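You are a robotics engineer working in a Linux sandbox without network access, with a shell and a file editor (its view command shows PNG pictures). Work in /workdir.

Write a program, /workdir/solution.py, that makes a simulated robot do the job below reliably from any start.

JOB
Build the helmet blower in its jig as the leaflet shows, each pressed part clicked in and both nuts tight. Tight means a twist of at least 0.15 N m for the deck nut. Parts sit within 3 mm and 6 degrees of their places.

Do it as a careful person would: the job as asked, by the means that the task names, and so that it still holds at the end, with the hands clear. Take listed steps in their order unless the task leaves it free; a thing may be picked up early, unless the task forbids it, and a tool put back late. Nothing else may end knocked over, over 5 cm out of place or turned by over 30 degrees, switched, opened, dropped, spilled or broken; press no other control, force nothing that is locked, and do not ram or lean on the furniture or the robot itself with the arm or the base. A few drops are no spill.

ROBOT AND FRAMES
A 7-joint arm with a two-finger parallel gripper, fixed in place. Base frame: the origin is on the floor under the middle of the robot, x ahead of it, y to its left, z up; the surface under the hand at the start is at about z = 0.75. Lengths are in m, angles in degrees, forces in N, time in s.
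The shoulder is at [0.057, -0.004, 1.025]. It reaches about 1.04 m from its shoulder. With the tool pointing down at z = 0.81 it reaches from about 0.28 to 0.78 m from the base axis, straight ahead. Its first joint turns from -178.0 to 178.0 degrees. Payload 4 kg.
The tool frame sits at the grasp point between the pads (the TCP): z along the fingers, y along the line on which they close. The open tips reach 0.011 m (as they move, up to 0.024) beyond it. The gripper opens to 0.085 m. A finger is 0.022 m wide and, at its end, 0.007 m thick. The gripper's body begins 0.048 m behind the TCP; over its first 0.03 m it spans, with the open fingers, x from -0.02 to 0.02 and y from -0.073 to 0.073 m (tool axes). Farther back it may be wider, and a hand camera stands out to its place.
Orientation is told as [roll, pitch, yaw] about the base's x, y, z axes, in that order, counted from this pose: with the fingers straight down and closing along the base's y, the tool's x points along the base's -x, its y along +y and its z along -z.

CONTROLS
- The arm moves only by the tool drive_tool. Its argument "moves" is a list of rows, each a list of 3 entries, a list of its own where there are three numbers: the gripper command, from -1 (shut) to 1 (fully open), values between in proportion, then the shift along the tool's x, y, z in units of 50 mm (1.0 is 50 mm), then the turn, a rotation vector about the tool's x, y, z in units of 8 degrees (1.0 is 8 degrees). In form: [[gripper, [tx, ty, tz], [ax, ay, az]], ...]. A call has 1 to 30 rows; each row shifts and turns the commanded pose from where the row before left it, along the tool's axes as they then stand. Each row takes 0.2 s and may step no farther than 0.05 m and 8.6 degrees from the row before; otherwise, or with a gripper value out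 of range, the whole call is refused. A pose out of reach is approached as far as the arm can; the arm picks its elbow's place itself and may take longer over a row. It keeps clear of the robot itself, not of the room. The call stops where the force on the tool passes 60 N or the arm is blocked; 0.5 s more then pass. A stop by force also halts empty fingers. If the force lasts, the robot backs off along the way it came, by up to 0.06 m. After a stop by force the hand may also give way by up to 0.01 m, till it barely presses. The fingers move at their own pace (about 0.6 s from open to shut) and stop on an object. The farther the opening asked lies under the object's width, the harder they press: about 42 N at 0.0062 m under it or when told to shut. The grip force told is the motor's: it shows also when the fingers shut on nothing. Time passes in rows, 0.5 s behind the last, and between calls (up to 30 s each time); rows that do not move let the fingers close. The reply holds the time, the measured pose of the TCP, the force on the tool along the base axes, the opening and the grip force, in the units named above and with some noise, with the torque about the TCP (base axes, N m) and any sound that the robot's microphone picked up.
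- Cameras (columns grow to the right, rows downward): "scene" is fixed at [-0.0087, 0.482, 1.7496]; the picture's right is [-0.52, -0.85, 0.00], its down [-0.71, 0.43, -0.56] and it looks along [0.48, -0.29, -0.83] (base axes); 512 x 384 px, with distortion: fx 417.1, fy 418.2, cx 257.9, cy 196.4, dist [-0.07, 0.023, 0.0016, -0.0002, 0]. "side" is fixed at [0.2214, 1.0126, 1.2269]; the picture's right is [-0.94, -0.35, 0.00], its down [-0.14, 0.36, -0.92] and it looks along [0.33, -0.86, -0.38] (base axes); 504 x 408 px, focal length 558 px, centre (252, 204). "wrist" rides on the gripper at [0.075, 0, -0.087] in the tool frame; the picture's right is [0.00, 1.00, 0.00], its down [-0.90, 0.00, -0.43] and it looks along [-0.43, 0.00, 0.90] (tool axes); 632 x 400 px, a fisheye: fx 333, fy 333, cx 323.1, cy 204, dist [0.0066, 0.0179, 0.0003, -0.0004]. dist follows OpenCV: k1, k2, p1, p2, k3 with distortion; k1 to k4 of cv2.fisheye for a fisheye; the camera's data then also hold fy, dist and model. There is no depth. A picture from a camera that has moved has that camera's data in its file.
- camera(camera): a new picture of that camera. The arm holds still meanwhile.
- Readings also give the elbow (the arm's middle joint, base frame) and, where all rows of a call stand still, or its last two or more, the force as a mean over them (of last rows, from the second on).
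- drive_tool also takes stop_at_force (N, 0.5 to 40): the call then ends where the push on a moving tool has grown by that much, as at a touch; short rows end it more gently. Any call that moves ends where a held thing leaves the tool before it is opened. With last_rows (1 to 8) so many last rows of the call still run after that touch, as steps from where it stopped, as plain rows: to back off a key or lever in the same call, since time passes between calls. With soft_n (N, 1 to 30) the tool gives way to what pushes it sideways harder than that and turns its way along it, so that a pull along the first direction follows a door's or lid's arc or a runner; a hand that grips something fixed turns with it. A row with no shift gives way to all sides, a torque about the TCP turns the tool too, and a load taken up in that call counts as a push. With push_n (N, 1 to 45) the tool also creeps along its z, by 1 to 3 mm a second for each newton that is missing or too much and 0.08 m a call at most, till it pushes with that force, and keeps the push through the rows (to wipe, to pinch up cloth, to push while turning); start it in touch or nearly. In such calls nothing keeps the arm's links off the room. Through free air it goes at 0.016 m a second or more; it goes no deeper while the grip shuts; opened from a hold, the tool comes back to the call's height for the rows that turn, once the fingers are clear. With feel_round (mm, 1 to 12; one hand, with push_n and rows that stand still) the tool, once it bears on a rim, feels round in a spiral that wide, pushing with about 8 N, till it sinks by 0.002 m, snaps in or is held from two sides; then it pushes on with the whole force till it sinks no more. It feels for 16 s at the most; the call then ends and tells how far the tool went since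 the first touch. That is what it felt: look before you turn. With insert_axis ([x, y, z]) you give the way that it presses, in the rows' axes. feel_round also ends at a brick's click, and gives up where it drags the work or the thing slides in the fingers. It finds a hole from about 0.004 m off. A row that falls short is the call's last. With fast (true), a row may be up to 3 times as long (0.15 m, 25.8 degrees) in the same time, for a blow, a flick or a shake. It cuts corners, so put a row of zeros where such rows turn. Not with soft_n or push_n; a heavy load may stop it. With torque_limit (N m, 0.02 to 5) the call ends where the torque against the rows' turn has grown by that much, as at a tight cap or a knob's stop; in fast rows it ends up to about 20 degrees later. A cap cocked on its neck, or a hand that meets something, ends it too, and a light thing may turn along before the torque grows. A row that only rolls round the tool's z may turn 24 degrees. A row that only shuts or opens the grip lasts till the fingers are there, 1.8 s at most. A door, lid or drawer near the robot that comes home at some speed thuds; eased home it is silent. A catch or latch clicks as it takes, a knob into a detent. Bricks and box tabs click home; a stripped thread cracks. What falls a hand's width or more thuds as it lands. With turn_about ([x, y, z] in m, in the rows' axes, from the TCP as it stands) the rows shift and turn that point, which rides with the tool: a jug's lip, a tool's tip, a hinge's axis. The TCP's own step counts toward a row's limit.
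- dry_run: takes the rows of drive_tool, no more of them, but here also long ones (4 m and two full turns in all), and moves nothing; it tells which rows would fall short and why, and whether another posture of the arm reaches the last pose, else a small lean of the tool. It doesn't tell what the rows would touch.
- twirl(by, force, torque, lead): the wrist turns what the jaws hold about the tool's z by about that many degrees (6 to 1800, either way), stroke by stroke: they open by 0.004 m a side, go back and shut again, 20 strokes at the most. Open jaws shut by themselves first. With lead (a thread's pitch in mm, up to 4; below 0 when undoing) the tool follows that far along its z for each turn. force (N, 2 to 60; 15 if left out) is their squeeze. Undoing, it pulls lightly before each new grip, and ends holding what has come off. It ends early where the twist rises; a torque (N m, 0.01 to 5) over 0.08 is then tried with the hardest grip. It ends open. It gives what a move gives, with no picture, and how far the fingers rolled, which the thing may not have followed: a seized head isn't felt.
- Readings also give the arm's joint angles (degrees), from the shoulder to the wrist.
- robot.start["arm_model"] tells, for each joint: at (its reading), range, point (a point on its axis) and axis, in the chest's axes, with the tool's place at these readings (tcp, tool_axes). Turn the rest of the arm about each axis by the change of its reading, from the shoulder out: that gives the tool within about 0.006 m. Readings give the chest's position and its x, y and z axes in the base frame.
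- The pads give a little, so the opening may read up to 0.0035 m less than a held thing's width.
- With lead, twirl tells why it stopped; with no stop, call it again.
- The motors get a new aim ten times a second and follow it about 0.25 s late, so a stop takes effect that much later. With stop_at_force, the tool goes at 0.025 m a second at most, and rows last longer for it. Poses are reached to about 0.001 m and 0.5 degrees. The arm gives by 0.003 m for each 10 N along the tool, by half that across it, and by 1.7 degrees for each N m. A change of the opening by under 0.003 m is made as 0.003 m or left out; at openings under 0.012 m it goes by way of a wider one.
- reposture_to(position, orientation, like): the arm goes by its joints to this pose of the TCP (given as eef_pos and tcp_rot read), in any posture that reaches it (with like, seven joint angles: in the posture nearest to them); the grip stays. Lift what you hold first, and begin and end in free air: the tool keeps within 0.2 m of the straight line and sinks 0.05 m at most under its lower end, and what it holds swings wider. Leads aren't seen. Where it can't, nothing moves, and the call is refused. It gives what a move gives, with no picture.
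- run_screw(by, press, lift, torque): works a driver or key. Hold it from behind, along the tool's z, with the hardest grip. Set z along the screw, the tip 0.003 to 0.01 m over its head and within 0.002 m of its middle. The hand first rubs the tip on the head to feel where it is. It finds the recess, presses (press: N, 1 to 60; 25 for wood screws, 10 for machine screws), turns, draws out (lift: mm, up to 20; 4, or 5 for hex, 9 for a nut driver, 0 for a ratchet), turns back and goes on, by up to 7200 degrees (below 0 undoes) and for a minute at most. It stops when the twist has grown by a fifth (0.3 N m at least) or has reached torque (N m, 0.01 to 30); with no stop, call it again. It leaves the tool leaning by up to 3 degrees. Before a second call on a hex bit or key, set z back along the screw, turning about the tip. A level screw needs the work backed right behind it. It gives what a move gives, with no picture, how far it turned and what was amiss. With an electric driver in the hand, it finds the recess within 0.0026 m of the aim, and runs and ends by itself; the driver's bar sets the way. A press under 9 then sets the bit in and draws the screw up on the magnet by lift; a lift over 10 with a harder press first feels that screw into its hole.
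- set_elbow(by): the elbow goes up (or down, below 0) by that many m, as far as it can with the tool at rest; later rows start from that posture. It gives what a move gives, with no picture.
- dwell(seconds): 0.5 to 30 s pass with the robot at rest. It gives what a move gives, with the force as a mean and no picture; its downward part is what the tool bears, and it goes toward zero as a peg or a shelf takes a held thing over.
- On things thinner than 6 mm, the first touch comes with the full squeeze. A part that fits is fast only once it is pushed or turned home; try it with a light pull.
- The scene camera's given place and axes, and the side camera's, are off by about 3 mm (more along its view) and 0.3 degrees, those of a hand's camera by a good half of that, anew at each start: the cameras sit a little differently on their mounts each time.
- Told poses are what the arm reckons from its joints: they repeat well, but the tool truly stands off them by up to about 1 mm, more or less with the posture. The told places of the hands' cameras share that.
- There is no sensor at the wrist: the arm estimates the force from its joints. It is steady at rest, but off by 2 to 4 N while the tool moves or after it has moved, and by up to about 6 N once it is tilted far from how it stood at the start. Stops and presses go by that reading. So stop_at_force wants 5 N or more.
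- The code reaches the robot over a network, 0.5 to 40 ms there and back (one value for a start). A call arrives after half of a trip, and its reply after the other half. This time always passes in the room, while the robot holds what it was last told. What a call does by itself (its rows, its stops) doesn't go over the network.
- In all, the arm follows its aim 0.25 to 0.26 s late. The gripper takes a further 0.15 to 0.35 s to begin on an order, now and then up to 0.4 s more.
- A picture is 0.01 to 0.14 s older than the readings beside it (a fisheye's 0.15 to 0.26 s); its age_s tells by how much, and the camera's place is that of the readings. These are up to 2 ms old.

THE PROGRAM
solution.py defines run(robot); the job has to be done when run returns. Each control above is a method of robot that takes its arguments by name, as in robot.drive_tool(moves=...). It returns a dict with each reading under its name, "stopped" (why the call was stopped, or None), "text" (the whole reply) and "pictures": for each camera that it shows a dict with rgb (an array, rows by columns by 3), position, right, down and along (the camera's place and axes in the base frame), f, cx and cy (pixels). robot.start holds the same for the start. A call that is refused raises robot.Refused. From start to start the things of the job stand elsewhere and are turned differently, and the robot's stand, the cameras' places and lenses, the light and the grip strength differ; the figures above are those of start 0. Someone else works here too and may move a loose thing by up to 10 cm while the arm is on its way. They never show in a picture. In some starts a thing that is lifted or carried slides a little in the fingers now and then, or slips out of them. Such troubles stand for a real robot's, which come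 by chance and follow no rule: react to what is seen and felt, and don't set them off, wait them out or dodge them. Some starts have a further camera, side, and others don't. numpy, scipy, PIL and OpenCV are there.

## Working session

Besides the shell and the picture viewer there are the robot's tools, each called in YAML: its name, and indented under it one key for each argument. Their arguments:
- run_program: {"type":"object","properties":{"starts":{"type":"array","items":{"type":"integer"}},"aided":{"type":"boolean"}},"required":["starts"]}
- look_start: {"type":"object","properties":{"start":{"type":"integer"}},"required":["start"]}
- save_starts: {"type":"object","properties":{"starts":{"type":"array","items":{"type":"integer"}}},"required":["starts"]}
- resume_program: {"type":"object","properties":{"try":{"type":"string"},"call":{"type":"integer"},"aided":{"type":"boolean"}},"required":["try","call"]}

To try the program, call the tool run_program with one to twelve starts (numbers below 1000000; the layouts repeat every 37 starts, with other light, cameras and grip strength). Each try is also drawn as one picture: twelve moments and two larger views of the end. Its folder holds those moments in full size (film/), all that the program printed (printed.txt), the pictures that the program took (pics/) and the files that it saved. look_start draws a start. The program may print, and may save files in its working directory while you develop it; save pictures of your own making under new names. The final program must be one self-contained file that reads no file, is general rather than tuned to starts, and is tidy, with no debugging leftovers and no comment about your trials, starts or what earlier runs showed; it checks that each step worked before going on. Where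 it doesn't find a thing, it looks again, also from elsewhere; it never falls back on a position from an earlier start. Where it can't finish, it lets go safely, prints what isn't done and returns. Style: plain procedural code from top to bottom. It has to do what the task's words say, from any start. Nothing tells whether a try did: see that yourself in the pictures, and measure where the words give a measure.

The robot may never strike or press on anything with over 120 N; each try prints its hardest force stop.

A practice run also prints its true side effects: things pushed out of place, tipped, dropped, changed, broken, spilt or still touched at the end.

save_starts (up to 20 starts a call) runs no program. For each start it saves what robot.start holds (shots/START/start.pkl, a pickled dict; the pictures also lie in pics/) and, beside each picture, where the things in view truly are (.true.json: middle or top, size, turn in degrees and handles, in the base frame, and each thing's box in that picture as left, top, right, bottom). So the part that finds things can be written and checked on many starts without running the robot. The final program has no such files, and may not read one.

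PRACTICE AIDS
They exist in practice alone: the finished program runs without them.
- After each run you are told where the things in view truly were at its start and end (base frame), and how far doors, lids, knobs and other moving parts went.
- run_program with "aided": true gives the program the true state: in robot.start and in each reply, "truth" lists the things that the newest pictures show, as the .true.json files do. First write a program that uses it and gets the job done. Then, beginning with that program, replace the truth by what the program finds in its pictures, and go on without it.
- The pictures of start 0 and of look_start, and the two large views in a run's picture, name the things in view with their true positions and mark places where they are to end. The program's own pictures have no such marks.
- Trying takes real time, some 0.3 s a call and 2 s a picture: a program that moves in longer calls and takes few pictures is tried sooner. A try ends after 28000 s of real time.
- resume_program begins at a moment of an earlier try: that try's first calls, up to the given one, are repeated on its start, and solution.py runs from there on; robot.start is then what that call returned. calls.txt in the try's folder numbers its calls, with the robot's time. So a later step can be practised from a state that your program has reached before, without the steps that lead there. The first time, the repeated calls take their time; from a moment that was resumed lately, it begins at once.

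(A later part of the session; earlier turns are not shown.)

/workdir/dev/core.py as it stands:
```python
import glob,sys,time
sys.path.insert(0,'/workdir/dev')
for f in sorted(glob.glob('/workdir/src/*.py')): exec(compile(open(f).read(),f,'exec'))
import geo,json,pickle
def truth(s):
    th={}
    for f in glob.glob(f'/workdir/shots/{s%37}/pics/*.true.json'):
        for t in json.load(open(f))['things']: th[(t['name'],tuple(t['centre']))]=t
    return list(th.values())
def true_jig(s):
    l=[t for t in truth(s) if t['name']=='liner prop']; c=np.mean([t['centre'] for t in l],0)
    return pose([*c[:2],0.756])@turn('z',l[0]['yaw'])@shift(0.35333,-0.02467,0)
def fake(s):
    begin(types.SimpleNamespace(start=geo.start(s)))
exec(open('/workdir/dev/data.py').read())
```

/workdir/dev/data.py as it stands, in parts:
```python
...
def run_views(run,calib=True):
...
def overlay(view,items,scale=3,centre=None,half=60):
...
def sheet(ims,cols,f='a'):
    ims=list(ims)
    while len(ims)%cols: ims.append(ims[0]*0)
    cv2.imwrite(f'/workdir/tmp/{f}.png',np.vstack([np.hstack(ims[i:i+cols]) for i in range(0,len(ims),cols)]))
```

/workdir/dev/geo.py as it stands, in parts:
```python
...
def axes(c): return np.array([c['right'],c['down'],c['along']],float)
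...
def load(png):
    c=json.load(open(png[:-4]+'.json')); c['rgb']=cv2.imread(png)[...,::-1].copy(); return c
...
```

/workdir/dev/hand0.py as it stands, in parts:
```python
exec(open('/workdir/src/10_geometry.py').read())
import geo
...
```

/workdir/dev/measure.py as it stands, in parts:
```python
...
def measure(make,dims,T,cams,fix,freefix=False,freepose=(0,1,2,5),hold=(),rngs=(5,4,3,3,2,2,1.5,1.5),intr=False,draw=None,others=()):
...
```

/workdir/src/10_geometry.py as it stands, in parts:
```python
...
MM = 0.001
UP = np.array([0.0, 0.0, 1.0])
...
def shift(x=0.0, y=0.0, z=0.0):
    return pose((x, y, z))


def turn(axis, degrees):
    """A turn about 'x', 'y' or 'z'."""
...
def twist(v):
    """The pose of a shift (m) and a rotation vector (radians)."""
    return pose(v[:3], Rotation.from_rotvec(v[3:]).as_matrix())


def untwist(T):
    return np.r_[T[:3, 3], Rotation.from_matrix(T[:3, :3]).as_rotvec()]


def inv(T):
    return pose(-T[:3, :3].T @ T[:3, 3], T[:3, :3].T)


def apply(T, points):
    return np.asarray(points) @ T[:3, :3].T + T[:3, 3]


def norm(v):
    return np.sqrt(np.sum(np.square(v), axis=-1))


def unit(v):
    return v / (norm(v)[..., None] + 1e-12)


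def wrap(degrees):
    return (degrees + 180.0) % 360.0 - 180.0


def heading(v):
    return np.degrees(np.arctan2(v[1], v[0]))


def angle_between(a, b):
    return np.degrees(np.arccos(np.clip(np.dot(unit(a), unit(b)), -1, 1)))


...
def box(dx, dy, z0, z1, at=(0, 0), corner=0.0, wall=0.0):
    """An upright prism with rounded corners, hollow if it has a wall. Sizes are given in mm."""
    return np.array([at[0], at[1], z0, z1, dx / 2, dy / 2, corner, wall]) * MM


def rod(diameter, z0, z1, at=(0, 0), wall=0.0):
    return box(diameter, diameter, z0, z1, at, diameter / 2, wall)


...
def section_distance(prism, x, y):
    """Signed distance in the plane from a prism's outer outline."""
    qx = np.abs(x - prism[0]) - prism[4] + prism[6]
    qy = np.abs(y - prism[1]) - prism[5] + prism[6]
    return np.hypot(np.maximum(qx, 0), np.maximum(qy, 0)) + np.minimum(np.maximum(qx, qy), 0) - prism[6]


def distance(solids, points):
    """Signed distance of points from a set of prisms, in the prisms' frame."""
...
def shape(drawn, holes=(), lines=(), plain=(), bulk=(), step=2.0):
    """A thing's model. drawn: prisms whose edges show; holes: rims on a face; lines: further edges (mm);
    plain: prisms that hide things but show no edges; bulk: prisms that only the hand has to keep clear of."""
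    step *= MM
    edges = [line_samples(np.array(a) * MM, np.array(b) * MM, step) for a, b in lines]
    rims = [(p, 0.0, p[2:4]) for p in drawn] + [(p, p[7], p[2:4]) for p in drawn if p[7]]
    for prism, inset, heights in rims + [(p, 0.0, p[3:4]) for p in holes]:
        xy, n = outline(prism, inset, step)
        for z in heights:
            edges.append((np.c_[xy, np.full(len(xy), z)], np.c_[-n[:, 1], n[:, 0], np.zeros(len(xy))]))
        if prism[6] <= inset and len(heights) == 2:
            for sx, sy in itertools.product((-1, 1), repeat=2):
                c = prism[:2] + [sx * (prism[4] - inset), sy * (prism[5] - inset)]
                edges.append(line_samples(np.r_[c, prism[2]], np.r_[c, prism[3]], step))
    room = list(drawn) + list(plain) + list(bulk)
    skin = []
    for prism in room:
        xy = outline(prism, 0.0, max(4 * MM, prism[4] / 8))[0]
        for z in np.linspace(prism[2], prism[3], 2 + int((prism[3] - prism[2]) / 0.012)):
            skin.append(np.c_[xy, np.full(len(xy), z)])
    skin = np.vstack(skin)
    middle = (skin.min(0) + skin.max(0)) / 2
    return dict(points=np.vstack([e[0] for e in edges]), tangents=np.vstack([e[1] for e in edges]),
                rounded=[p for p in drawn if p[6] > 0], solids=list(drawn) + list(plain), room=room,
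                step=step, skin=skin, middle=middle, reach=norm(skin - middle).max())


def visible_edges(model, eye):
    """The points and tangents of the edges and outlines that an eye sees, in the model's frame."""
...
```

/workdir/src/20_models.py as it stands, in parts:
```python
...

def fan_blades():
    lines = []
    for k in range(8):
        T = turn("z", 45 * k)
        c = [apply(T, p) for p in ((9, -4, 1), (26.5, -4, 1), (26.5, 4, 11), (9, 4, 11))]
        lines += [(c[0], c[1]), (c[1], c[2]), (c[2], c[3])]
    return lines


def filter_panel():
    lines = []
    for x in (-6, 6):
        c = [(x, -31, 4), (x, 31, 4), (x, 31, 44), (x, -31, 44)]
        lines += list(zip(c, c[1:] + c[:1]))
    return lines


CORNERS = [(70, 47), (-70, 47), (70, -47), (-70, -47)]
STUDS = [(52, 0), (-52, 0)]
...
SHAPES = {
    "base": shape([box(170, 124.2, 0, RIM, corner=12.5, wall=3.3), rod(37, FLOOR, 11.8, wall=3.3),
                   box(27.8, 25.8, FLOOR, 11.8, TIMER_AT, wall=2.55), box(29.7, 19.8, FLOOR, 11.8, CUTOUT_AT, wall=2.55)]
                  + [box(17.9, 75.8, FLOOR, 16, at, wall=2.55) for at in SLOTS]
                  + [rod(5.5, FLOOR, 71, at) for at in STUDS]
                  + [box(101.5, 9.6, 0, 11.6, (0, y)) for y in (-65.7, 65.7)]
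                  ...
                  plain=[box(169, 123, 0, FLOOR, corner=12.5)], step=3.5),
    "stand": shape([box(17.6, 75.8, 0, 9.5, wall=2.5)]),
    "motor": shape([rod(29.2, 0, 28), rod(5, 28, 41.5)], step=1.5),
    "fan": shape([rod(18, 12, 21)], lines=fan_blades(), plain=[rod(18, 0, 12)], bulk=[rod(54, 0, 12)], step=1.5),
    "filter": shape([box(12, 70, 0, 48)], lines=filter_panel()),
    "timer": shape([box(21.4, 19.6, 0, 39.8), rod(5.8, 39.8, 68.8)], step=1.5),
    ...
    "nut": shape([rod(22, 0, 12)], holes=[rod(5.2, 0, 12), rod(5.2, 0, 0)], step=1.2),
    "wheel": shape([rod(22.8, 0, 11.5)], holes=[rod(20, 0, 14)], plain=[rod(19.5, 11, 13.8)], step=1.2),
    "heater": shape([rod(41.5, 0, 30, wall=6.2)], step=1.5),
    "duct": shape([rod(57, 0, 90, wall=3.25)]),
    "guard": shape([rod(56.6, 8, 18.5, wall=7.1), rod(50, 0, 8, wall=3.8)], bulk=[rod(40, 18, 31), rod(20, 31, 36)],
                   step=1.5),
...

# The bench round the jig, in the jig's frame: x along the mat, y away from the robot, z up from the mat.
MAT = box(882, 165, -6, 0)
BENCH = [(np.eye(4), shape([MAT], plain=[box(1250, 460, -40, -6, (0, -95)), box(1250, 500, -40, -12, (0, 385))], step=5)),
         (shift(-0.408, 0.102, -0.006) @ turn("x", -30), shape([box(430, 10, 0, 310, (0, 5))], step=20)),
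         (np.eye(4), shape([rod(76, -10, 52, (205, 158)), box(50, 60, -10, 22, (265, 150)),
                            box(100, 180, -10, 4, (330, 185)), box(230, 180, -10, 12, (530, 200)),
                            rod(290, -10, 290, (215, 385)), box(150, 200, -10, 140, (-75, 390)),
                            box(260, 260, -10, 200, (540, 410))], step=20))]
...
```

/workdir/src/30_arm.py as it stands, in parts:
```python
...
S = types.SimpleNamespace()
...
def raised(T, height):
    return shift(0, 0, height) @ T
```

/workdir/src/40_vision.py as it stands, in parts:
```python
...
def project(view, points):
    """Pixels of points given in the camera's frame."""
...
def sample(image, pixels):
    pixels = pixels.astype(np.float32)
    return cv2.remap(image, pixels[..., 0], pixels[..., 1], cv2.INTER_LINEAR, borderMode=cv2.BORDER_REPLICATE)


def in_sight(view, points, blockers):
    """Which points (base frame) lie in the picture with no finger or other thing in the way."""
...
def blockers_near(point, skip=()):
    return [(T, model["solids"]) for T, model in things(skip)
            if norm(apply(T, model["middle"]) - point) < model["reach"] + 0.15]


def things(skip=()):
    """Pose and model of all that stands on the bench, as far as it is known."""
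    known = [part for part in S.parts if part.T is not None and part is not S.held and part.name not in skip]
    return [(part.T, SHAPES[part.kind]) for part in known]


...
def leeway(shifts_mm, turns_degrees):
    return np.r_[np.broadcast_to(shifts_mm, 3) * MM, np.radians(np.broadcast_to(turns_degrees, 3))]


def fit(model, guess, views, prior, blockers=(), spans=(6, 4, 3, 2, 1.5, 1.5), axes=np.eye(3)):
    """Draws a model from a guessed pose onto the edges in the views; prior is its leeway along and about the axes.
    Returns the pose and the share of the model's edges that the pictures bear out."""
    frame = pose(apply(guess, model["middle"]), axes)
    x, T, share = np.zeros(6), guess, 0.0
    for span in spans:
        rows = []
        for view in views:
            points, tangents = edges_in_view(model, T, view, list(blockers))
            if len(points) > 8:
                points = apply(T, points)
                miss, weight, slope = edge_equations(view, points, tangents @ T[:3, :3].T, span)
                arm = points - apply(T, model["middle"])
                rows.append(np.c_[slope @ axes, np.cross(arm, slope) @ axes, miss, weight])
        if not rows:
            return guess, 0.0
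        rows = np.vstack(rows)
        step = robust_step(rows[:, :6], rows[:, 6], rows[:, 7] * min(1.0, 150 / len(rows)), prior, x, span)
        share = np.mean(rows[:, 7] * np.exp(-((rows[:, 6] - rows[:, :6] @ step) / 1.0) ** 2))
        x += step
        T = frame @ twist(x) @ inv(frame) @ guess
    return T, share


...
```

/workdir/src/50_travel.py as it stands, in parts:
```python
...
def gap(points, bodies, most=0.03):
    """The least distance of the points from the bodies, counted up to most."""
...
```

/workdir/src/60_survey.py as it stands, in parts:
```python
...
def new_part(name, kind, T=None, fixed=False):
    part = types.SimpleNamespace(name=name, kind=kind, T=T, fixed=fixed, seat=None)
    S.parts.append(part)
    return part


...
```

View /workdir/tmp/a.png

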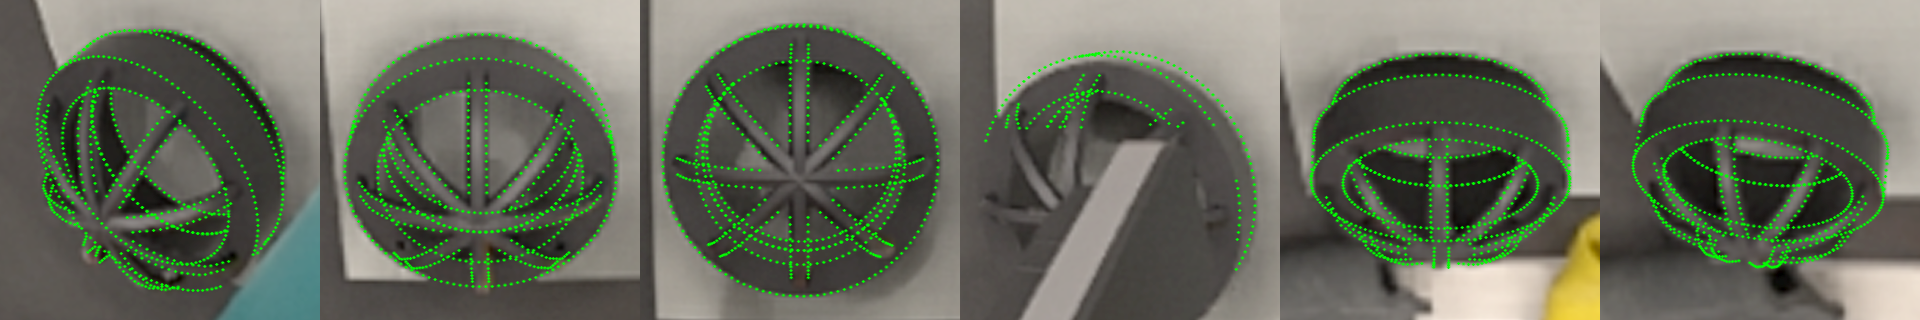

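```bash
cd /workdir && python3 - <<'E'
s=open('src/20_models.py').read()
a=s.index("def fan_blades"); b=s.index("def filter_panel")
s=s[:a]+'''def strokes(corners, copies=1):
    """The lines through these corners, repeated round the z axis."""
    lines = []
    for k in range(copies):
        c = apply(turn("z", 360 / copies * k), corners)
        lines += list(zip(c, c[1:]))
    return lines


FAN_BLADES = strokes([(9, 3.1, 1.4), (27.1, 3.1, 1.4), (27.1, -3.1, 9.9), (9, -3.1, 9.9)], 7)
GUARD_RIBS = [line for y in (-1.7, 1.7) for line in strokes(
    [(25.6 * np.cos(a), y, 18.8 + 16.2 * np.sin(a)) for a in np.radians([10, 30, 45, 60, 75])], 8)]
FILTER_PANELS = strokes([(6, -31, 4), (6, 31, 4), (6, 31, 44), (6, -31, 44), (6, -31, 4)], 2)
'''+s[s.index("CORNERS = ")-1:]
s=s.replace('''shape([rod(18, 12, 21)], lines=fan_blades(), plain=[rod(18, 0, 12)], bulk=[rod(54, 0, 12)], step=1.5)''','''shape([rod(18, 0, 20.3)], lines=FAN_BLADES, plain=[rod(16, 20, 21.5)], bulk=[rod(54.5, 0.5, 10.5)], step=1.5)''')
s=s.replace("lines=filter_panel()","lines=FILTER_PANELS")
s=s.replace('''shape([rod(22.8, 0, 11.5)], holes=[rod(20, 0, 14)], plain=[rod(19.5, 11, 13.8)], step=1.2)''','''shape([rod(22.9, 0, 10.2)], holes=[rod(19.9, 0, 13.7)], plain=[rod(19.5, 10, 13.6)], step=1.2)''')
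a=s.index('    "guard": shape'); b=s.index('}\n\n# The bench')
s=s[:a]+'''    "guard": shape([rod(56.6, 7.7, 18.8, wall=7), rod(49.4, 0, 7.7, wall=3.4)], lines=GUARD_RIBS,
                   plain=[rod(43.4, 2, 17, wall=0.9)], bulk=[rod(48, 18, 27), rod(36, 27, 33), rod(20, 33, 36.5)], step=1.5),
    "prop": shape([rod(13.1, 0, 71), rod(17.6, 75.5, 80.4)], holes=[rod(10, 0, 85.2)],
                  plain=[rod(13, 71, 82), rod(9.5, 82, 85)], step=1.5),
'''+s[b:]
s=s.replace('''    "stand": shape([box(17.6, 75.8, 0, 9.5, wall=2.5)]),\n''','')
s=s.replace('''         (shift(-0.408, 0.102''','''         (np.eye(4), shape([box(17.6, 75.8, 0, 9.5, (x, 40), wall=2.5) for x in (135, 180)], step=5)),
         (shift(-0.408, 0.102''')
s=s.replace('''# The bench round the jig''','''# Each kind's hue (degrees; None for greys), the turn about its axis after which it looks the same (0: any),
# whether it is the same upside down, and the ways it may rest: the usual ones, then those after a fall.
UPRIGHT, FLAT, EDGE, INVERTED = np.eye(4), turn("y", 90) @ turn("z", 90), turn("y", 90), turn("y", 180)
KINDS = {name: types.SimpleNamespace(hue=hue, spin=spin, flips=flips, rests=rests) for name, hue, spin, flips, *rests in (
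    ("deck", None, 360, False, [UPRIGHT]),
    ("duct", 182, 0, True, [UPRIGHT, FLAT]),
    ("prop", 48, 0, False, [UPRIGHT], [FLAT]),
    ("filter", None, 180, True, [UPRIGHT, EDGE], [FLAT]),
    ("heater", None, 0, True, [UPRIGHT], [FLAT]),
    ("guard", None, 45, False, [UPRIGHT]),
    ("fan", None, 360 / 7, False, [UPRIGHT], [INVERTED]),
    ("timer", 222, 180, False, [UPRIGHT, FLAT, EDGE]),
    ("cutout", 0, 180, True, [UPRIGHT, FLAT, EDGE]),
    ("wheel", 24, 0, False, [UPRIGHT], [FLAT, INVERTED]),
    ("motor", None, 0, False, [UPRIGHT, FLAT]),
    ("nut", None, 0, True, [UPRIGHT], [FLAT]))}

# The bench round the jig''')
open('src/20_models.py','w').write(s)
E
cat > src/47_detect.py <<'E'


# ---------------------------------------------------------------- finding the parts

CELL, LEVEL = 1.5 * MM, 4 * MM
FIELD = np.dstack(np.meshgrid(np.arange(-0.66, 0.66, CELL), np.arange(-0.39, 0.27, CELL))).astype(np.float32)


def ground(points):
    """The bench's height under points in the jig's frame."""
    return np.where(section_distance(MAT, points[..., 0], points[..., 1]) < 0, 0.0, MAT[2])


def settled(model, T):
    """The pose lowered onto the bench, and tipped over the mat's edge if it would not stay on it."""
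    T = inv(S.jig) @ T
    middle = apply(T, model["middle"])
    over = np.abs(middle[:2]) - MAT[4:6]
    outward = np.sign(middle) * np.eye(3)[over.argmax()]
    options = []
    for tip in np.arange(0, 38, 2) if 0 < over.max() < model["reach"] else [0]:
        tipped = twist(np.r_[middle, np.radians(tip) * np.cross(UP, outward)]) @ shift(*-middle) @ T
        skin = apply(tipped, model["skin"])
        options.append(raised(tipped, (ground(skin) - skin[:, 2]).max()))
    return S.jig @ min(options, key=lambda option: apply(option, model["middle"])[2])


def hue_map(view, hue):
    """Where the view shows that hue, or no strong colour for None."""
    if "hsv" not in view:
        view["hsv"] = cv2.cvtColor(cv2.GaussianBlur(np.ascontiguousarray(view["rgb"]), (0, 0), 0.8), cv2.COLOR_RGB2HSV)
    h, s, v = cv2.split(view["hsv"])
    strong = (s > 85) & (v > 30)
    return (~strong if hue is None else strong & (np.abs(wrap(2.0 * h - hue)) < 14)).astype(np.float32)


def finger_mask(view):
    free = np.zeros(view["image"].shape[:2], np.float32)
    free[4:-4, 4:-4] = 1
    for T, prisms in view["hand"]:
        for x, y, z0, z1, hx, hy, _, _ in prisms:
            corners = list(itertools.product((x - hx, x + hx), (y - hy, y + hy), (z0, z1)))
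            pixels = project(view, apply(inv(view["T"]) @ T, corners))
            cv2.fillConvexPoly(free, cv2.convexHull(pixels.astype(np.int32)), 0)
    return cv2.erode(free, np.ones((15, 15)))


def level_layer(views, height, measure):
    """The mean over the views of what measure makes of each, laid onto the plane that high over the bench."""
    floor = cv2.blur(ground(FIELD[3::8, 3::8]), (2, 2))
    points = apply(S.jig, np.dstack([FIELD[3::8, 3::8] + 0.5 * CELL, floor + height]))
    total, weights = 0.0, np.zeros(FIELD.shape[:2] + (1,), np.float32)
    for view in views:
        steep = unit(view["T"][:3, 3] - points)[..., 2]
        rows, columns = np.nonzero(steep > 0.68)
        if not len(rows):
            continue
        if "free" not in view:
            view["free"] = finger_mask(view)
        part = np.s_[rows.min():rows.max() + 1, columns.min():columns.max() + 1]
        pixels = cv2.resize(project(view, apply(inv(view["T"]), points[part])).astype(np.float32), None, fx=8, fy=8)
        weight = sample(view["free"], pixels) * cv2.resize(np.clip(5 * (steep[part] - 0.68), 0, 1), None, fx=8, fy=8)
        values = measure(view, pixels) * weight[..., None].astype(np.float32)
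        if np.isscalar(total):
            total = np.zeros(FIELD.shape[:2] + values.shape[2:], np.float32)
        part = np.s_[8 * rows.min():8 * rows.max() + 8, 8 * columns.min():8 * columns.max() + 8]
        total[part] += values
        weights[part] += weight[..., None]
    return total / (weights + 0.2)


def edge_directions(view, pixels):
    """The edges as vectors at twice the angle of their normals, of length 1 where they are clear."""
    flat = cv2.GaussianBlur(sample(view["image"], pixels), (0, 0), 0.6)
    gx, gy = (cv2.Sobel(flat, -1, *order, scale=0.125) for order in ((1, 0), (0, 1)))
    add = np.ones((1, 3), np.float32)
    a, b = cv2.transform(gx * gx - gy * gy, add), cv2.transform(2 * gx * gy, add)
    scale = 1 / (cv2.magnitude(a, b) + 9)
    return cv2.merge([a * scale, b * scale])


def resting_poses(kind, rests):
    """The kind's poses on a level floor, at all its different yaws, with its middle over the origin."""
    model, spin = SHAPES[kind], KINDS[kind].spin
    for rest in rests:
        skin = apply(rest, model["skin"] - model["middle"])
        period = spin if abs(rest[2, 2]) > 0.5 else 180 if KINDS[kind].flips else 360
        count = int(np.ceil(np.radians(period) * norm(skin[:, :2]).max() / (4.5 * MM)))
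        for yaw in np.arange(max(count, 1)) * period / max(count, 1):
            yield shift(0, 0, -skin[:, 2].min()) @ turn("z", yaw) @ rest @ shift(*-model["middle"])


def likely_poses(kind, rests, layer, allowed, number):
    """The places among the allowed cells where level edges lie as this kind's would, best first."""
    model, cells = SHAPES[kind], np.flatnonzero(allowed)
    best, which, poses = np.zeros(len(cells), np.float32), np.zeros(len(cells), int), list(resting_poses(kind, rests))
    for k, T in enumerate(poses):
        points, tangents = visible_edges(model, apply(inv(T), (0, 0, 0.3)))
        points, tangents = apply(T, points), tangents @ T[:3, :3].T
        level = np.flatnonzero(np.abs(tangents[:, 2]) < 0.5)
        level = level[np.linspace(0, len(level) - 1, min(len(level), 48)).astype(int)]
        score = np.zeros(len(cells), np.float32)
        for (x, y, z), tangent in zip(points[level], tangents[level]):
            double = np.radians(2 * heading(tangent))
            found = layer(round(z / LEVEL)).take(cells + round(y / CELL) * FIELD.shape[1] + round(x / CELL), mode="clip")
            score -= (found * np.complex64(np.exp(-1j * double))).real / len(level)
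        which[score > best] = k
        best = np.maximum(best, score)
    out, spots = [], FIELD.reshape(-1, 2)[cells]
    while len(out) < number and len(cells) and best.max() > 0.12:
        i = best.argmax()
        out.append((best[i], S.jig @ shift(*spots[i]) @ poses[which[i]]))
        best[norm(spots - spots[i]) < 0.012] = 0
    return out


def views_of(point, views, blockers, most=4):
    """The nearest views that show the point."""
    seen = [view for view in views if in_sight(view, point[None], blockers)[0]]
    return sorted(seen, key=lambda view: norm(view["T"][:3, 3] - point))[:most]


def colour_share(kind, T, views, blockers):
    model, seen = SHAPES[kind], []
    points = apply(T, model["skin"] + 1.5 * MM * unit(model["middle"] - model["skin"]))
    for view in views:
        pixels = project(view, apply(inv(view["T"]), points))[None]
        seen += list(sample(hue_map(view, KINDS[kind].hue), pixels)[0][in_sight(view, points, blockers)])
    return np.mean(seen) if seen else 0.0


def look_alikes(kind, T):
    """The pose and those that are easily taken for it."""
    c = shift(*SHAPES[kind]["middle"])
    others = {"deck": [turn("z", 180)], "timer": [turn("z", 90)], "wheel": []}.get(kind, [])
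    return [T] + [T @ c @ other @ inv(c) for other in others]


def examine(kind, guess, views, skip=()):
    """Fits a kind near a guessed resting pose: (how well it is borne out, pose)."""
    model, middle = SHAPES[kind], apply(guess, SHAPES[kind]["middle"])
    blockers = blockers_near(middle, skip)
    views = views_of(apply(settled(model, guess), model["middle"]) + 0.3 * model["reach"] * UP, views, blockers)
    outward = np.sign(apply(inv(S.jig), middle)[:2])
    starts = []
    for T in look_alikes(kind, guess):
        for nudge in (0, -3 * MM, 3 * MM):
            move_by = S.jig[:3, :2] @ (nudge * outward)
            start = shift(*-move_by) @ settled(model, shift(*move_by) @ T)
            if all(norm(untwist(inv(start) @ other) * [100, 100, 100, 2, 2, 2]) > 0.2 for other in starts):
                starts.append(start)
    best = (0.0, guess)
    for start in starts:
        T, share = fit(model, start, views, leeway((4, 4, 1.5), (4, 4, 8)), blockers, (4, 3, 2, 1.5))
        best = max(best, (share, T), key=lambda item: item[0])
    return best[0] * min(1.0, colour_share(kind, best[1], views, blockers) / 0.5), best[1]


def free_cells(reach):
    """Where on the bench the middle of a thing could be that reaches at least that far to all sides."""
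    coarse = FIELD[1::4, 1::4]
    free = (np.abs(coarse[..., 0]) < 0.58) & (coarse[..., 1] > -0.31) & (coarse[..., 1] < 0.18)
    for T, model in things() + [(S.jig @ T, model) for T, model in BENCH[2:]]:
        near = free & (norm(coarse - apply(inv(S.jig) @ T, model["middle"])[:2]) < model["reach"] + reach)
        points = apply(inv(T) @ S.jig, np.c_[coarse[near], np.full(near.sum(), 0.003)])
        free[near] = distance([np.r_[p[:7], 0] for p in model["room"]], points) > reach
    return cv2.resize(free.astype(np.uint8), None, fx=4, fy=4, interpolation=cv2.INTER_NEAREST) > 0


def find_parts(views, enough=0.4):
    """Looks in the views for every part whose place is not known."""
    @functools.lru_cache(maxsize=None)
    def layer(level):
        return cv2.GaussianBlur(level_layer(views, level * LEVEL, edge_directions), (0, 0), 0.7).view(np.complex64).ravel()

    for kind, traits in KINDS.items():
        for rests in traits.rests:
            wanted = [part for part in S.parts if part.kind == kind and part.T is None]
            if not wanted:
                break
            model = SHAPES[kind]
            width = int(2 * min(model["reach"], 0.03) / CELL) | 1
            colour = level_layer(views, 3 * LEVEL, lambda view, pixels: sample(hue_map(view, traits.hue), pixels)[..., None])
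            busy = cv2.blur(np.abs(layer(3)).reshape(FIELD.shape[:2]), (width, width))
            allowed = free_cells(0.003) & (cv2.blur(colour, (width, width)) > (0.4 if traits.hue is None else 0.06))
            guesses = likely_poses(kind, rests, layer, allowed & (busy > 0.05), len(wanted) + 3)
            found = [examine(kind, T, views) for _, T in guesses]
            debug(kind, guesses, found)
            for share, T in sorted(found, key=lambda item: -item[0]):
                if wanted and share > enough and gap(apply(T, model["skin"]), things()) > -0.003:
                    wanted.pop(0).T = T
E
cat > dev/t4.py <<'E'
exec(open('/workdir/dev/core.py').read())
NAMES={'deck':'blower deck','duct':'air duct','prop':'liner prop','filter':'air filter','heater':'heater ring','guard':'nozzle guard','fan':'fan','timer':'timer','cutout':'thermal cutout','wheel':'timer wheel','motor':'fan motor','nut':'deck nut'}
def err(kind,T):
    c=apply(T,SHAPES[kind]['middle']); l=[t for t in TR if t['name']==NAMES[kind]]
    t=min(l,key=lambda t:norm(c-t['centre'])); return norm(c-t['centre'])*1e3,t
def debug(kind,g,f):
    out=[]
    for (a,_),(b,T) in zip(g,f):
        e,t=err(kind,T); tl=angle_between(T[:3,2],UP)
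        ok=e<8 or (kind=='prop' and b>0.4)
        if ok: good.setdefault(kind,[]).append((a,b))
        else: bad.setdefault(kind,[]).append((a,b))
        if verbose: out.append(f"{a:.2f}/{b:.2f}"+(f"[e{e:.1f} t{tl:.0f}/{t['tilt']}]" if e<8 else f"({','.join(str(int(x)) for x in apply(inv(S.jig)@T,SHAPES[kind]['middle'])[:2]*1e3)})"))
    if verbose: print(' ',kind,*out,f'{time.time()-t0:.1f}s')
good={};bad={}
verbose=len(sys.argv)<4
for s in sys.argv[1:]:
    V=run_views(f'008_start{s}')[:12]; TR=truth(int(s)); t0=time.time()
    new_part('base','base',S.jig,True)
    for k in KINDS:
        for i in range({'prop':4,'filter':2,'nut':2}.get(k,1)): new_part(k+str(i),k)
    find_parts(V)
    msg=[]
    for p in S.parts[1:]:
        if p.T is None: msg.append(p.name+' MISSING'); continue
        e,t=err(p.kind,p.T); tl=angle_between(p.T[:3,2],UP); dt=min(abs(tl-t['tilt']),abs(180-tl-t['tilt']))
        if (e>2.5 or dt>4) and not(p.kind=='prop' and 45<e<60): msg.append(f"{p.name} e{e:.1f} tilt {tl:.0f}/{t['tilt']}")
    print(s,f'{time.time()-t0:.1f}s',*msg,sep=' | ')
    pickle.dump([(p.name,p.kind,p.T) for p in S.parts],open(f'/workdir/tmp/parts{s}.pkl','wb'))
if not verbose:
    for k in KINDS: print(k,'good min',np.round(np.min(good[k],0),2),'bad max',np.round(np.max(bad.get(k,[(0,0)]),0),2))
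E
python3 dev/t4.py 4
```

```text
  deck 0.66/0.76[e0.8 t0/0] 0.34/0.30(-216,-66) 0.30/0.19(-228,-72) 0.29/0.19(-228,-82) 14.1s
  duct 0.73/0.68[e1.2 t0/0] 0.47/0.08(250,44) 0.43/0.14(286,43) 0.39/0.12(264,44) 15.5s
  prop 0.69/0.69[e0.8 t0/0] 0.63/0.71[e0.6 t0/0] 0.45/0.65[e0.8 t1/0] 0.40/0.11(-358,43) 0.39/0.64(-390,57) 0.37/0.03(-396,40) 0.31/0.15(265,99) 16.7s
  filter 0.82/0.63[e0.5 t0/0] 0.81/0.68[e0.3 t1/0] 0.66/0.41(179,29) 0.66/0.47(112,21) 0.62/0.45(113,-3) 21.6s
  heater 0.69/0.76[e0.7 t0/0] 0.31/0.13(-391,-43) 0.30/0.17(271,-19) 0.27/0.29(408,-2) 22.2s
  guard 0.43/0.61[e0.9 t1/0] 0.20/0.10(271,-14) 0.19/0.27(-511,128) 0.19/0.28(402,7) 23.5s
  fan 0.36/0.67[e0.8 t0/0] 0.29/0.21(80,135) 0.24/0.21(-175,135) 0.23/0.20(383,135) 24.7s
  timer 0.68/0.79[e0.5 t90/90] 0.45/0.57(354,-94) 0.37/0.13(323,-80) 0.35/0.34(314,-93) 26.5s
  cutout 0.73/0.78[e0.4 t89/90] 0.24/0.18(282,-10) 0.23/0.21(280,-26) 0.20/0.00(254,4) 27.4s
  wheel 0.74/0.74[e1.7 t2/0] 0.25/0.00(427,58) 0.21/0.05(-493,134) 0.21/0.00(399,68) 27.9s
  motor 0.46/0.32(146,54) 0.42/0.40(30,145) 0.40/0.37(0,145) 0.39/0.44[e2.7 t90/90] 30.1s
  nut 0.72/0.82[e1.8 t0/0] 0.65/0.68[e1.1 t1/0] 0.30/0.32(-128,173) 0.29/0.39(-399,144) 0.29/0.20(428,54) 30.4s
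4 | 30.5s | motor0 e2.7 tilt 90/90
```

```bash
cd /workdir && python3 - <<'E'
s=open('src/47_detect.py').read()
old=s[s.index("        level = level[np.linspace"):s.index("    out, spots = [], FIELD")]
new='''        score, alive = np.zeros(len(cells), np.float32), np.arange(len(cells))
        for n in range(48):
            i = level[int(n * 0.618 % 1 * len(level))]
            x, y, z = np.round(points[i] / [CELL, CELL, LEVEL]).astype(int)
            found = layer(z).take(cells[alive] + y * FIELD.shape[1] + x, mode="clip")
            score -= (found * np.complex64(np.exp(-2j * np.radians(heading(tangents[i]))))).real / 48
            if n in (7, 19):
                alive, score = alive[score > 0.1 * n / 48], score[score > 0.1 * n / 48]
        better = score > best[alive]
        best[alive[better]], which[alive[better]] = score[better], k
'''
s=s.replace(old,new)
s=s.replace('''            allowed = free_cells(0.003) & (cv2.blur(colour, (width, width)) > (0.4 if traits.hue is None else 0.06))
''','''            allowed = free_cells(0.003) & (cv2.blur(colour, (width, width)) > (0.4 if traits.hue is None else 0.06))
            allowed[::2, ::2] = allowed[1::2, 1::2] = False
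''')
s=s.replace('''            colour = level_layer(views, 3 * LEVEL, lambda view, pixels: sample(hue_map(view, traits.hue), pixels)[..., None])
''','').replace("cv2.blur(colour, (width","cv2.blur(colour(traits.hue), (width")
s=s.replace('''    for kind, traits in KINDS.items():
        for rests''','''    @functools.lru_cache(maxsize=1)
    def colour(hue):
        return level_layer(views, 3 * LEVEL, lambda view, pixels: sample(hue_map(view, hue), pixels)[..., None])

    for kind, traits in KINDS.items():
        for rests''')
s=s.replace('''    h, s, v = cv2.split(view["hsv"])
    strong = (s > 85) & (v > 30)
    return (~strong if hue is None else strong & (np.abs(wrap(2.0 * h - hue)) < 14)).astype(np.float32)''','''    h, s, v = cv2.split(view["hsv"])
    strong = (s > 85) & (v > 30)
    if hue is None:
        return (~strong).astype(np.float32)
    return strong * cv2.LUT(h, (np.abs(wrap(2.0 * np.arange(256) - hue)) < 14).astype(np.float32))''')
open('src/47_detect.py','w').write(s)
s=open('src/40_vision.py').read()
s=s.replace('''        share = np.mean(rows[:, 7] * np.exp(-((rows[:, 6] - rows[:, :6] @ step) / 1.0) ** 2))
''','''        share = borne_out(rows[:, 7] * np.exp(-(rows[:, 6] - rows[:, :6] @ step) ** 2), rows[:, :3] @ axes.T)
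''')
s=s.replace('''def fit(model, guess''','''def borne_out(support, slopes):
    """The share of edges that have support, in the level direction where it is least and in all, averaged."""
    facing = (unit(slopes[:, :2]) @ [np.cos(np.arange(8) * np.pi / 8), np.sin(np.arange(8) * np.pi / 8)]) ** 4
    return (support.mean() + (support @ facing / (facing.sum(0) + 0.5)).min()) / 2


def fit(model, guess''')
open('src/40_vision.py','w').write(s)
E
export OMP_NUM_THREADS=1; (python3 dev/t4.py 0 1 4 10 11 15 > tmp/o1.txt &  python3 dev/t4.py 19 22 26 29 30 32 > tmp/o2.txt; wait); cat tmp/o1.txt tmp/o2.txt
```

```text
0 | 14.2s
1 | 16.0s
4 | 15.4s | motor0 e3.5 tilt 92/90
10 | 15.6s | timer0 e29.0 tilt 90/90
11 | 14.6s | prop0 e2.8 tilt 1/0 | prop1 e2.7 tilt 0/0 | prop2 e2.6 tilt 0/0
15 | 15.1s
deck good min [0.62 0.52] bad max [0.37 0.28]
duct good min [0.74 0.48] bad max [0.49 0.26]
prop good min [0.38 0.5 ] bad max [0.4  0.17]
filter good min [0.78 0.47] bad max [0.68 0.31]
heater good min [0.67 0.54] bad max [0.4  0.28]
guard good min [0.28 0.43] bad max [0.22 0.26]
fan good min [0.3  0.61] bad max [0.3  0.22]
timer good min [0.45 0.49] bad max [0.45 0.65]
cutout good min [0.71 0.62] bad max [0.42 0.25]
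wheel good min [0.75 0.62] bad max [0.21 0.04]
motor good min [0.4  0.44] bad max [0.47 0.54]
nut good min [0.56 0.56] bad max [0.41 0.34]
19 | 14.6s
22 | 16.2s
26 | 14.9s | fan0 MISSING
29 | 14.7s | prop0 e3.9 tilt 2/0 | prop3 e2.9 tilt 1/0 | motor0 e2.7 tilt 89/90 | nut1 e2.7 tilt 2/0
30 | 14.3s | deck0 e4.0 tilt 0/0 | duct0 e3.6 tilt 0/0 | prop0 e2.9 tilt 0/0 | prop1 e3.9 tilt 0/0 | prop2 e3.4 tilt 0/0 | filter0 e3.4 tilt 1/0 | filter1 e3.3 tilt 1/0 | heater0 e3.4 tilt 1/0 | guard0 e3.1 tilt 1/0 | fan0 e3.8 tilt 1/0 | timer0 e3.4 tilt 91/90 | cutout0 e4.1 tilt 89/90 | wheel0 e3.1 tilt 2/0 | motor0 e3.3 tilt 90/90 | nut0 e3.7 tilt 3/0 | nut1 e3.8 tilt 14/17
32 | 15.6s | motor0 MISSING
deck good min [0.6  0.54] bad max [0.35 0.25]
duct good min [0.71 0.57] bad max [0.49 0.24]
prop good min [0.4  0.45] bad max [0.38 0.18]
filter good min [0.73 0.45] bad max [0.71 0.34]
heater good min [0.65 0.57] bad max [0.37 0.33]
guard good min [0.33 0.48] bad max [0.21 0.23]
fan good min [0.28 0.58] bad max [0.28 0.24]
timer good min [0.46 0.62] bad max [0.4 0.6]
cutout good min [0.61 0.66] bad max [0.34 0.26]
wheel good min [0.78 0.58] bad max [0.18 0.06]
motor good min [0.45 0.47] bad max [0.52 0.54]
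nut good min [0.61 0.55] bad max [0.42 0.34]
```

```bash
cd /workdir && export OMP_NUM_THREADS=1; (python3 dev/t4.py 26 10 | egrep "fan|timer|motor" > tmp/o1.txt &  python3 dev/t4.py 32 | egrep "fan|timer|motor" > tmp/o2.txt; wait); cat tmp/o1.txt tmp/o2.txt; cat > dev/t5.py <<'E'
exec(open('/workdir/dev/core.py').read())
NAMES={'deck':'blower deck','duct':'air duct','prop':'liner prop','filter':'air filter','heater':'heater ring','guard':'nozzle guard','fan':'fan','timer':'timer','cutout':'thermal cutout','wheel':'timer wheel','motor':'fan motor','nut':'deck nut'}
for s in (30,29,11):
  P=pickle.load(open(f'/workdir/tmp/parts{s}.pkl','rb'))
  print(s,*[k+str(np.round(min((apply(T,SHAPES[k]['middle'])-t['centre'] for t in truth(s) if t['name']==NAMES[k]),key=norm)*1e3,1)) for n,k,T in P[1:] if k in('deck','heater','timer','nut','guard')])
ims=[]
for s,k in ((26,'fan'),(32,'motor'),(10,'timer')):
    V=run_views(f'008_start{s}')[:12]; c=np.array([t['centre'] for t in truth(s) if t['name']==NAMES[k]][0])
    P=pickle.load(open(f'/workdir/tmp/parts{s}.pkl','rb'))
    for v in sorted(V,key=lambda v:norm(v['T'][:3,3]-c))[:5]: ims.append(overlay(v,[(T,SHAPES[kk]) for n,kk,T in P if kk==k and T is not None],3,c,50))
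sheet(ims,5)
E
python3 dev/t5.py
```

```text
  fan 0.25/0.20(-564,176) 0.24/0.16(-150,137) 0.23/0.19(-531,104) 0.23/0.12(404,79) 10.7s
  fan 0.24/0.22(-379,102) 0.22/0.17(-334,-73) 0.21/0.14(383,-84) 0.21/0.19(404,74) 11.4s
  timer 0.62/0.74[e1.1 t97/97] 0.37/0.29(362,-85) 0.34/0.00(385,-66) 0.34/0.08(329,-83) 13.0s
  motor 0.49/0.47[e1.8 t89/90] 0.47/0.22(144,55) 0.41/0.18(126,149) 0.39/0.26(154,56) 15.3s
26 | 15.8s | fan0 MISSING
  fan 0.35/0.65[e1.7 t1/0] 0.25/0.15(-559,101) 0.25/0.17(-152,136) 0.24/0.18(-532,101) 10.5s
  timer 0.58/0.49[e2.9 t99/90] 0.30/0.60(414,-63) 0.27/0.13(434,-68) 0.27/0.31(410,-79) 11.8s
  motor 0.52/0.56[e1.4 t1/0] 0.45/0.27(155,54) 0.44/0.29(140,54) 0.42/0.20(-231,79) 14.3s
10 | 14.9s | timer0 e29.0 tilt 90/90
  fan 0.33/0.58[e1.7 t1/0] 0.28/0.18(73,73) 0.25/0.16(-559,100) 0.25/0.17(140,85) 10.6s
  timer 0.66/0.65[e1.3 t90/90] 0.35/0.08(429,-30) 0.33/0.55(416,-4) 0.33/0.03(429,-48) 11.8s
  motor 0.49/0.26(142,54) 0.44/0.26(208,55) 0.42/0.20(-205,79) 0.41/0.21(-220,79) 14.5s
32 | 15.0s | motor0 MISSING
30 deck[3.6 0.9 1.5] heater[3.1 1.  0.7] guard[3.1 0.6 0. ] timer[3.3 0.8 0.1] nut[3.5 0.1 1.3] nut[3.7 0.5 0.7]
29 deck[ 2.   0.6 -0.6] heater[ 1.5 -0.4 -0.1] guard[ 1.6 -0.   0.5] timer[ 1.2 -0.3  0.2] nut[ 1.6  0.4 -0.9] nut[ 2.5  0.5 -0.5]
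11 deck[ 1.  -1.4  1.6] heater[ 0.1 -1.1  1.3] guard[-0.2 -0.8  1.4] timer[-0.8 -0.2  1.8] nut[ 1.5 -1.2  0.8] nut[ 1.7 -1.1  0.9]
```

View /workdir/tmp/a.png

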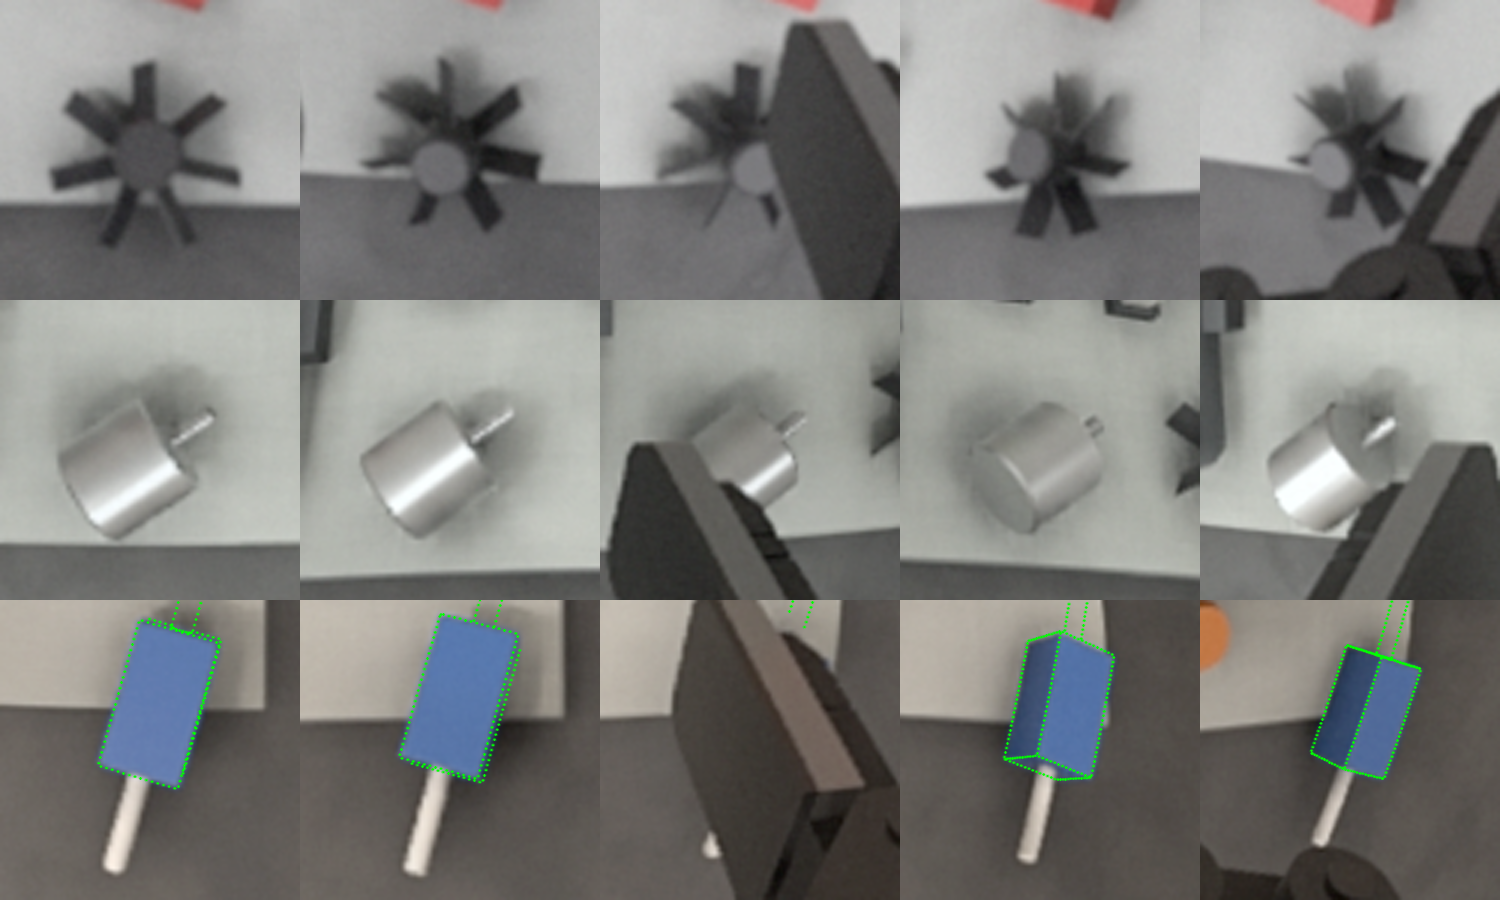

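```bash
cd /workdir && python3 - <<'E'
s=open('src/47_detect.py').read()
old=s[s.index("        score, alive = np.zeros"):s.index("        better = score")]
new='''        along = np.abs(tangents[level] @ turn("z", yaw)[:3, 0]) > 0.7
        sums, alive = np.zeros((2, len(cells)), np.float32), np.arange(len(cells))
        for n in range(24):
            for k_sum, group in enumerate((level[along], level[~along])):
                i = group[int(n * 0.618 % 1 * len(group))]
                x, y, z = np.round(points[i] / [CELL, CELL, LEVEL]).astype(int)
                found = layer(z).take(cells[alive] + y * FIELD.shape[1] + x, mode="clip")
                sums[k_sum] -= (found * np.complex64(np.exp(-2j * np.radians(heading(tangents[i]))))).real
            score = (sums.min(0) + sums.mean(0)) / (2 * n + 2)
            if n in (3, 9):
                alive, sums = alive[score > 0.08], sums[:, score > 0.08]
'''
s=s.replace(old,new).replace("for k, T in enumerate(poses):","for k, (yaw, T) in enumerate(poses):").replace("poses[which[i]]))","poses[which[i]][1]))")
s=s.replace("yield shift(0, 0, -skin","yield yaw, shift(0, 0, -skin")
s=s.replace('''    middle = apply(T, model["middle"])
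    over =''','''    middle = apply(T, model["weight"])
    over =''').replace('''key=lambda option: apply(option, model["middle"])[2])''','''key=lambda option: apply(option, model["weight"])[2])''')
old=s[s.index('    c = shift(*SHAPES[kind]["middle"])'):s.index("def examine")]
s=s.replace(old,'''    body = shift(0, 0, SHAPES[kind]["solids"][0][2:4].mean())
    others = {"deck": [turn("z", 180)], "timer": [turn("z", 90)]}.get(kind, [])
    if kind in ("timer", "motor") and abs(T[2, 2]) < 0.5:
        others += [INVERTED] + [INVERTED @ other for other in others]
    return [T] + [T @ body @ other @ inv(body) for other in others]


''')
s=s.replace('''len(wanted) + 3)
            found = [examine(kind, T, views) for _, T in guesses]
''','''len(wanted) + 9)
            found = []
            for _, T in guesses:
                if sum(share > 0.52 for share, _ in found) < len(wanted):
                    found.append(examine(kind, T, views))
''')
open('src/47_detect.py','w').write(s)
s=open('src/10_geometry.py').read()
s=s.replace('''    return dict(points=''','''    weight = np.average([[0, 0, p[2:4].mean()] for p in room], 0, [p[4] * p[5] * (p[3] - p[2]) for p in room])
    return dict(points=''').replace("middle=middle, reach","middle=middle, weight=weight, reach")
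open('src/10_geometry.py','w').write(s)
E
sed -i 's/(e>2.5 or dt>4)/(e>4.5 or dt>4)/' dev/t4.py
export OMP_NUM_THREADS=1; (python3 dev/t4.py 0 1 4 10 11 15 > tmp/o1.txt &  python3 dev/t4.py 19 22 26 29 30 32 > tmp/o2.txt; wait); cat tmp/o1.txt tmp/o2.txt
```

```text
0 | 18.2s
1 | 12.3s
4 | 13.1s
10 | 12.9s
11 | 13.0s | motor0 e14.5 tilt 91/90
15 | 13.8s
deck good min [0.61 0.52] bad max [0 0]
duct good min [0.71 0.48] bad max [0.4  0.11]
prop good min [0.36 0.5 ] bad max [0.38 0.17]
filter good min [0.58 0.46] bad max [0.43 0.32]
heater good min [0.66 0.54] bad max [0 0]
guard good min [0.29 0.48] bad max [0.19 0.25]
fan good min [0.25 0.61] bad max [0 0]
timer good min [0.43 0.63] bad max [0 0]
cutout good min [0.67 0.62] bad max [0 0]
wheel good min [0.74 0.62] bad max [0 0]
motor good min [0.29 0.38] bad max [0.36 0.45]
nut good min [0.56 0.56] bad max [0 0]
19 | 12.3s
22 | 11.7s
26 | 16.2s | fan0 MISSING
29 | 16.3s
30 | 12.1s
32 | 12.9s | motor0 MISSING
deck good min [0.6  0.54] bad max [0 0]
duct good min [0.7  0.57] bad max [0 0]
prop good min [0.38 0.45] bad max [0.26 0.36]
filter good min [0.52 0.42] bad max [0.48 0.37]
heater good min [0.63 0.57] bad max [0 0]
guard good min [0.37 0.5 ] bad max [0.19 0.26]
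fan good min [0.25 0.58] bad max [0.23 0.24]
timer good min [0.27 0.62] bad max [0 0]
cutout good min [0.64 0.66] bad max [0 0]
wheel good min [0.76 0.58] bad max [0 0]
motor good min [0.31 0.26] bad max [0.37 0.4 ]
nut good min [0.59 0.55] bad max [0 0]
```

```bash
cd /workdir && export OMP_NUM_THREADS=1; (python3 dev/t4.py 26 11 | egrep "fan|motor" > tmp/o1.txt &  python3 dev/t4.py 32 4 | egrep "motor" > tmp/o2.txt; wait); cat tmp/o1.txt tmp/o2.txt; cat > dev/t5.py <<'E'
exec(open('/workdir/dev/core.py').read())
ims=[]
for s in (11,4,1,19,30):
    k='motor'
    V=run_views(f'008_start{s}')[:12]; c=np.array([t['centre'] for t in truth(s) if t['name']=='fan motor'][0])
    P=pickle.load(open(f'/workdir/tmp/parts{s}.pkl','rb'))
    for v in sorted(V,key=lambda v:norm(v['T'][:3,3]-c))[:3]: ims.append(overlay(v,[(T,SHAPES[kk]) for n,kk,T in P if kk==k and T is not None],4,c,35))
sheet(ims,6)
E
python3 dev/t5.py
```

```text
  fan 0.21/0.13(435,30) 0.20/0.18(384,136) 0.19/0.16(-150,137) 0.19/0.17(-174,136) 0.19/0.18(131,84) 0.18/0.13(148,87) 0.18/0.14(233,-35) 0.18/0.14(431,18) 0.17/0.16(-151,167) 0.17/0.13(189,-85) 10.4s
  fan 0.23/0.14(407,78) 0.21/0.14(252,71) 0.20/0.20(306,72) 0.19/0.18(160,133) 0.19/0.12(401,-85) 0.19/0.10(110,169) 0.19/0.24(-376,107) 0.19/0.13(131,167) 0.18/0.13(231,14) 0.18/0.16(70,71) 11.9s
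  motor 0.44/0.47[e1.8 t89/90] 0.36/0.48[e1.9 t89/90] 0.31/0.24(141,145) 0.31/0.11(262,118) 0.30/0.20(392,154) 0.29/0.26(235,-11) 0.29/0.21(-570,108) 0.29/0.23(154,149) 0.29/0.30(-264,128) 0.28/0.20(-574,129) 16.1s
26 | 16.4s | fan0 MISSING
  fan 0.29/0.66[e1.3 t1/0] 9.3s
  motor 0.38/0.38[e3.4 t91/90] 0.31/0.11(261,119) 0.30/0.45(130,-55) 0.30/0.18(382,120) 0.29/0.29(-268,126) 0.29/0.23(-557,110) 0.28/0.22(142,145) 0.27/0.30(-404,147) 0.27/0.22(142,144) 0.27/0.26(-489,140) 13.4s
11 | 13.7s | motor0 e14.5 tilt 91/90
  motor 0.37/0.30(127,-57) 0.33/0.22(-423,38) 0.31/0.26[e4.6 t92/90] 0.30/0.18(96,88) 0.29/0.24(143,144) 0.28/0.23(-557,110) 0.28/0.22(382,121) 0.28/0.40(-506,124) 0.27/0.29(-268,126) 0.27/0.26(207,68) 12.8s
32 | 13.1s | motor0 MISSING
  motor 0.34/0.11(261,119) 0.32/0.25(126,61) 0.32/0.27(387,149) 0.32/0.16(421,81) 0.31/0.39(-506,125) 0.31/0.47[e1.7 t93/90] 0.30/0.22(-559,111) 0.29/0.33(130,53) 0.29/0.31(-267,129) 0.29/0.47[e2.3 t93/90] 13.1s
```

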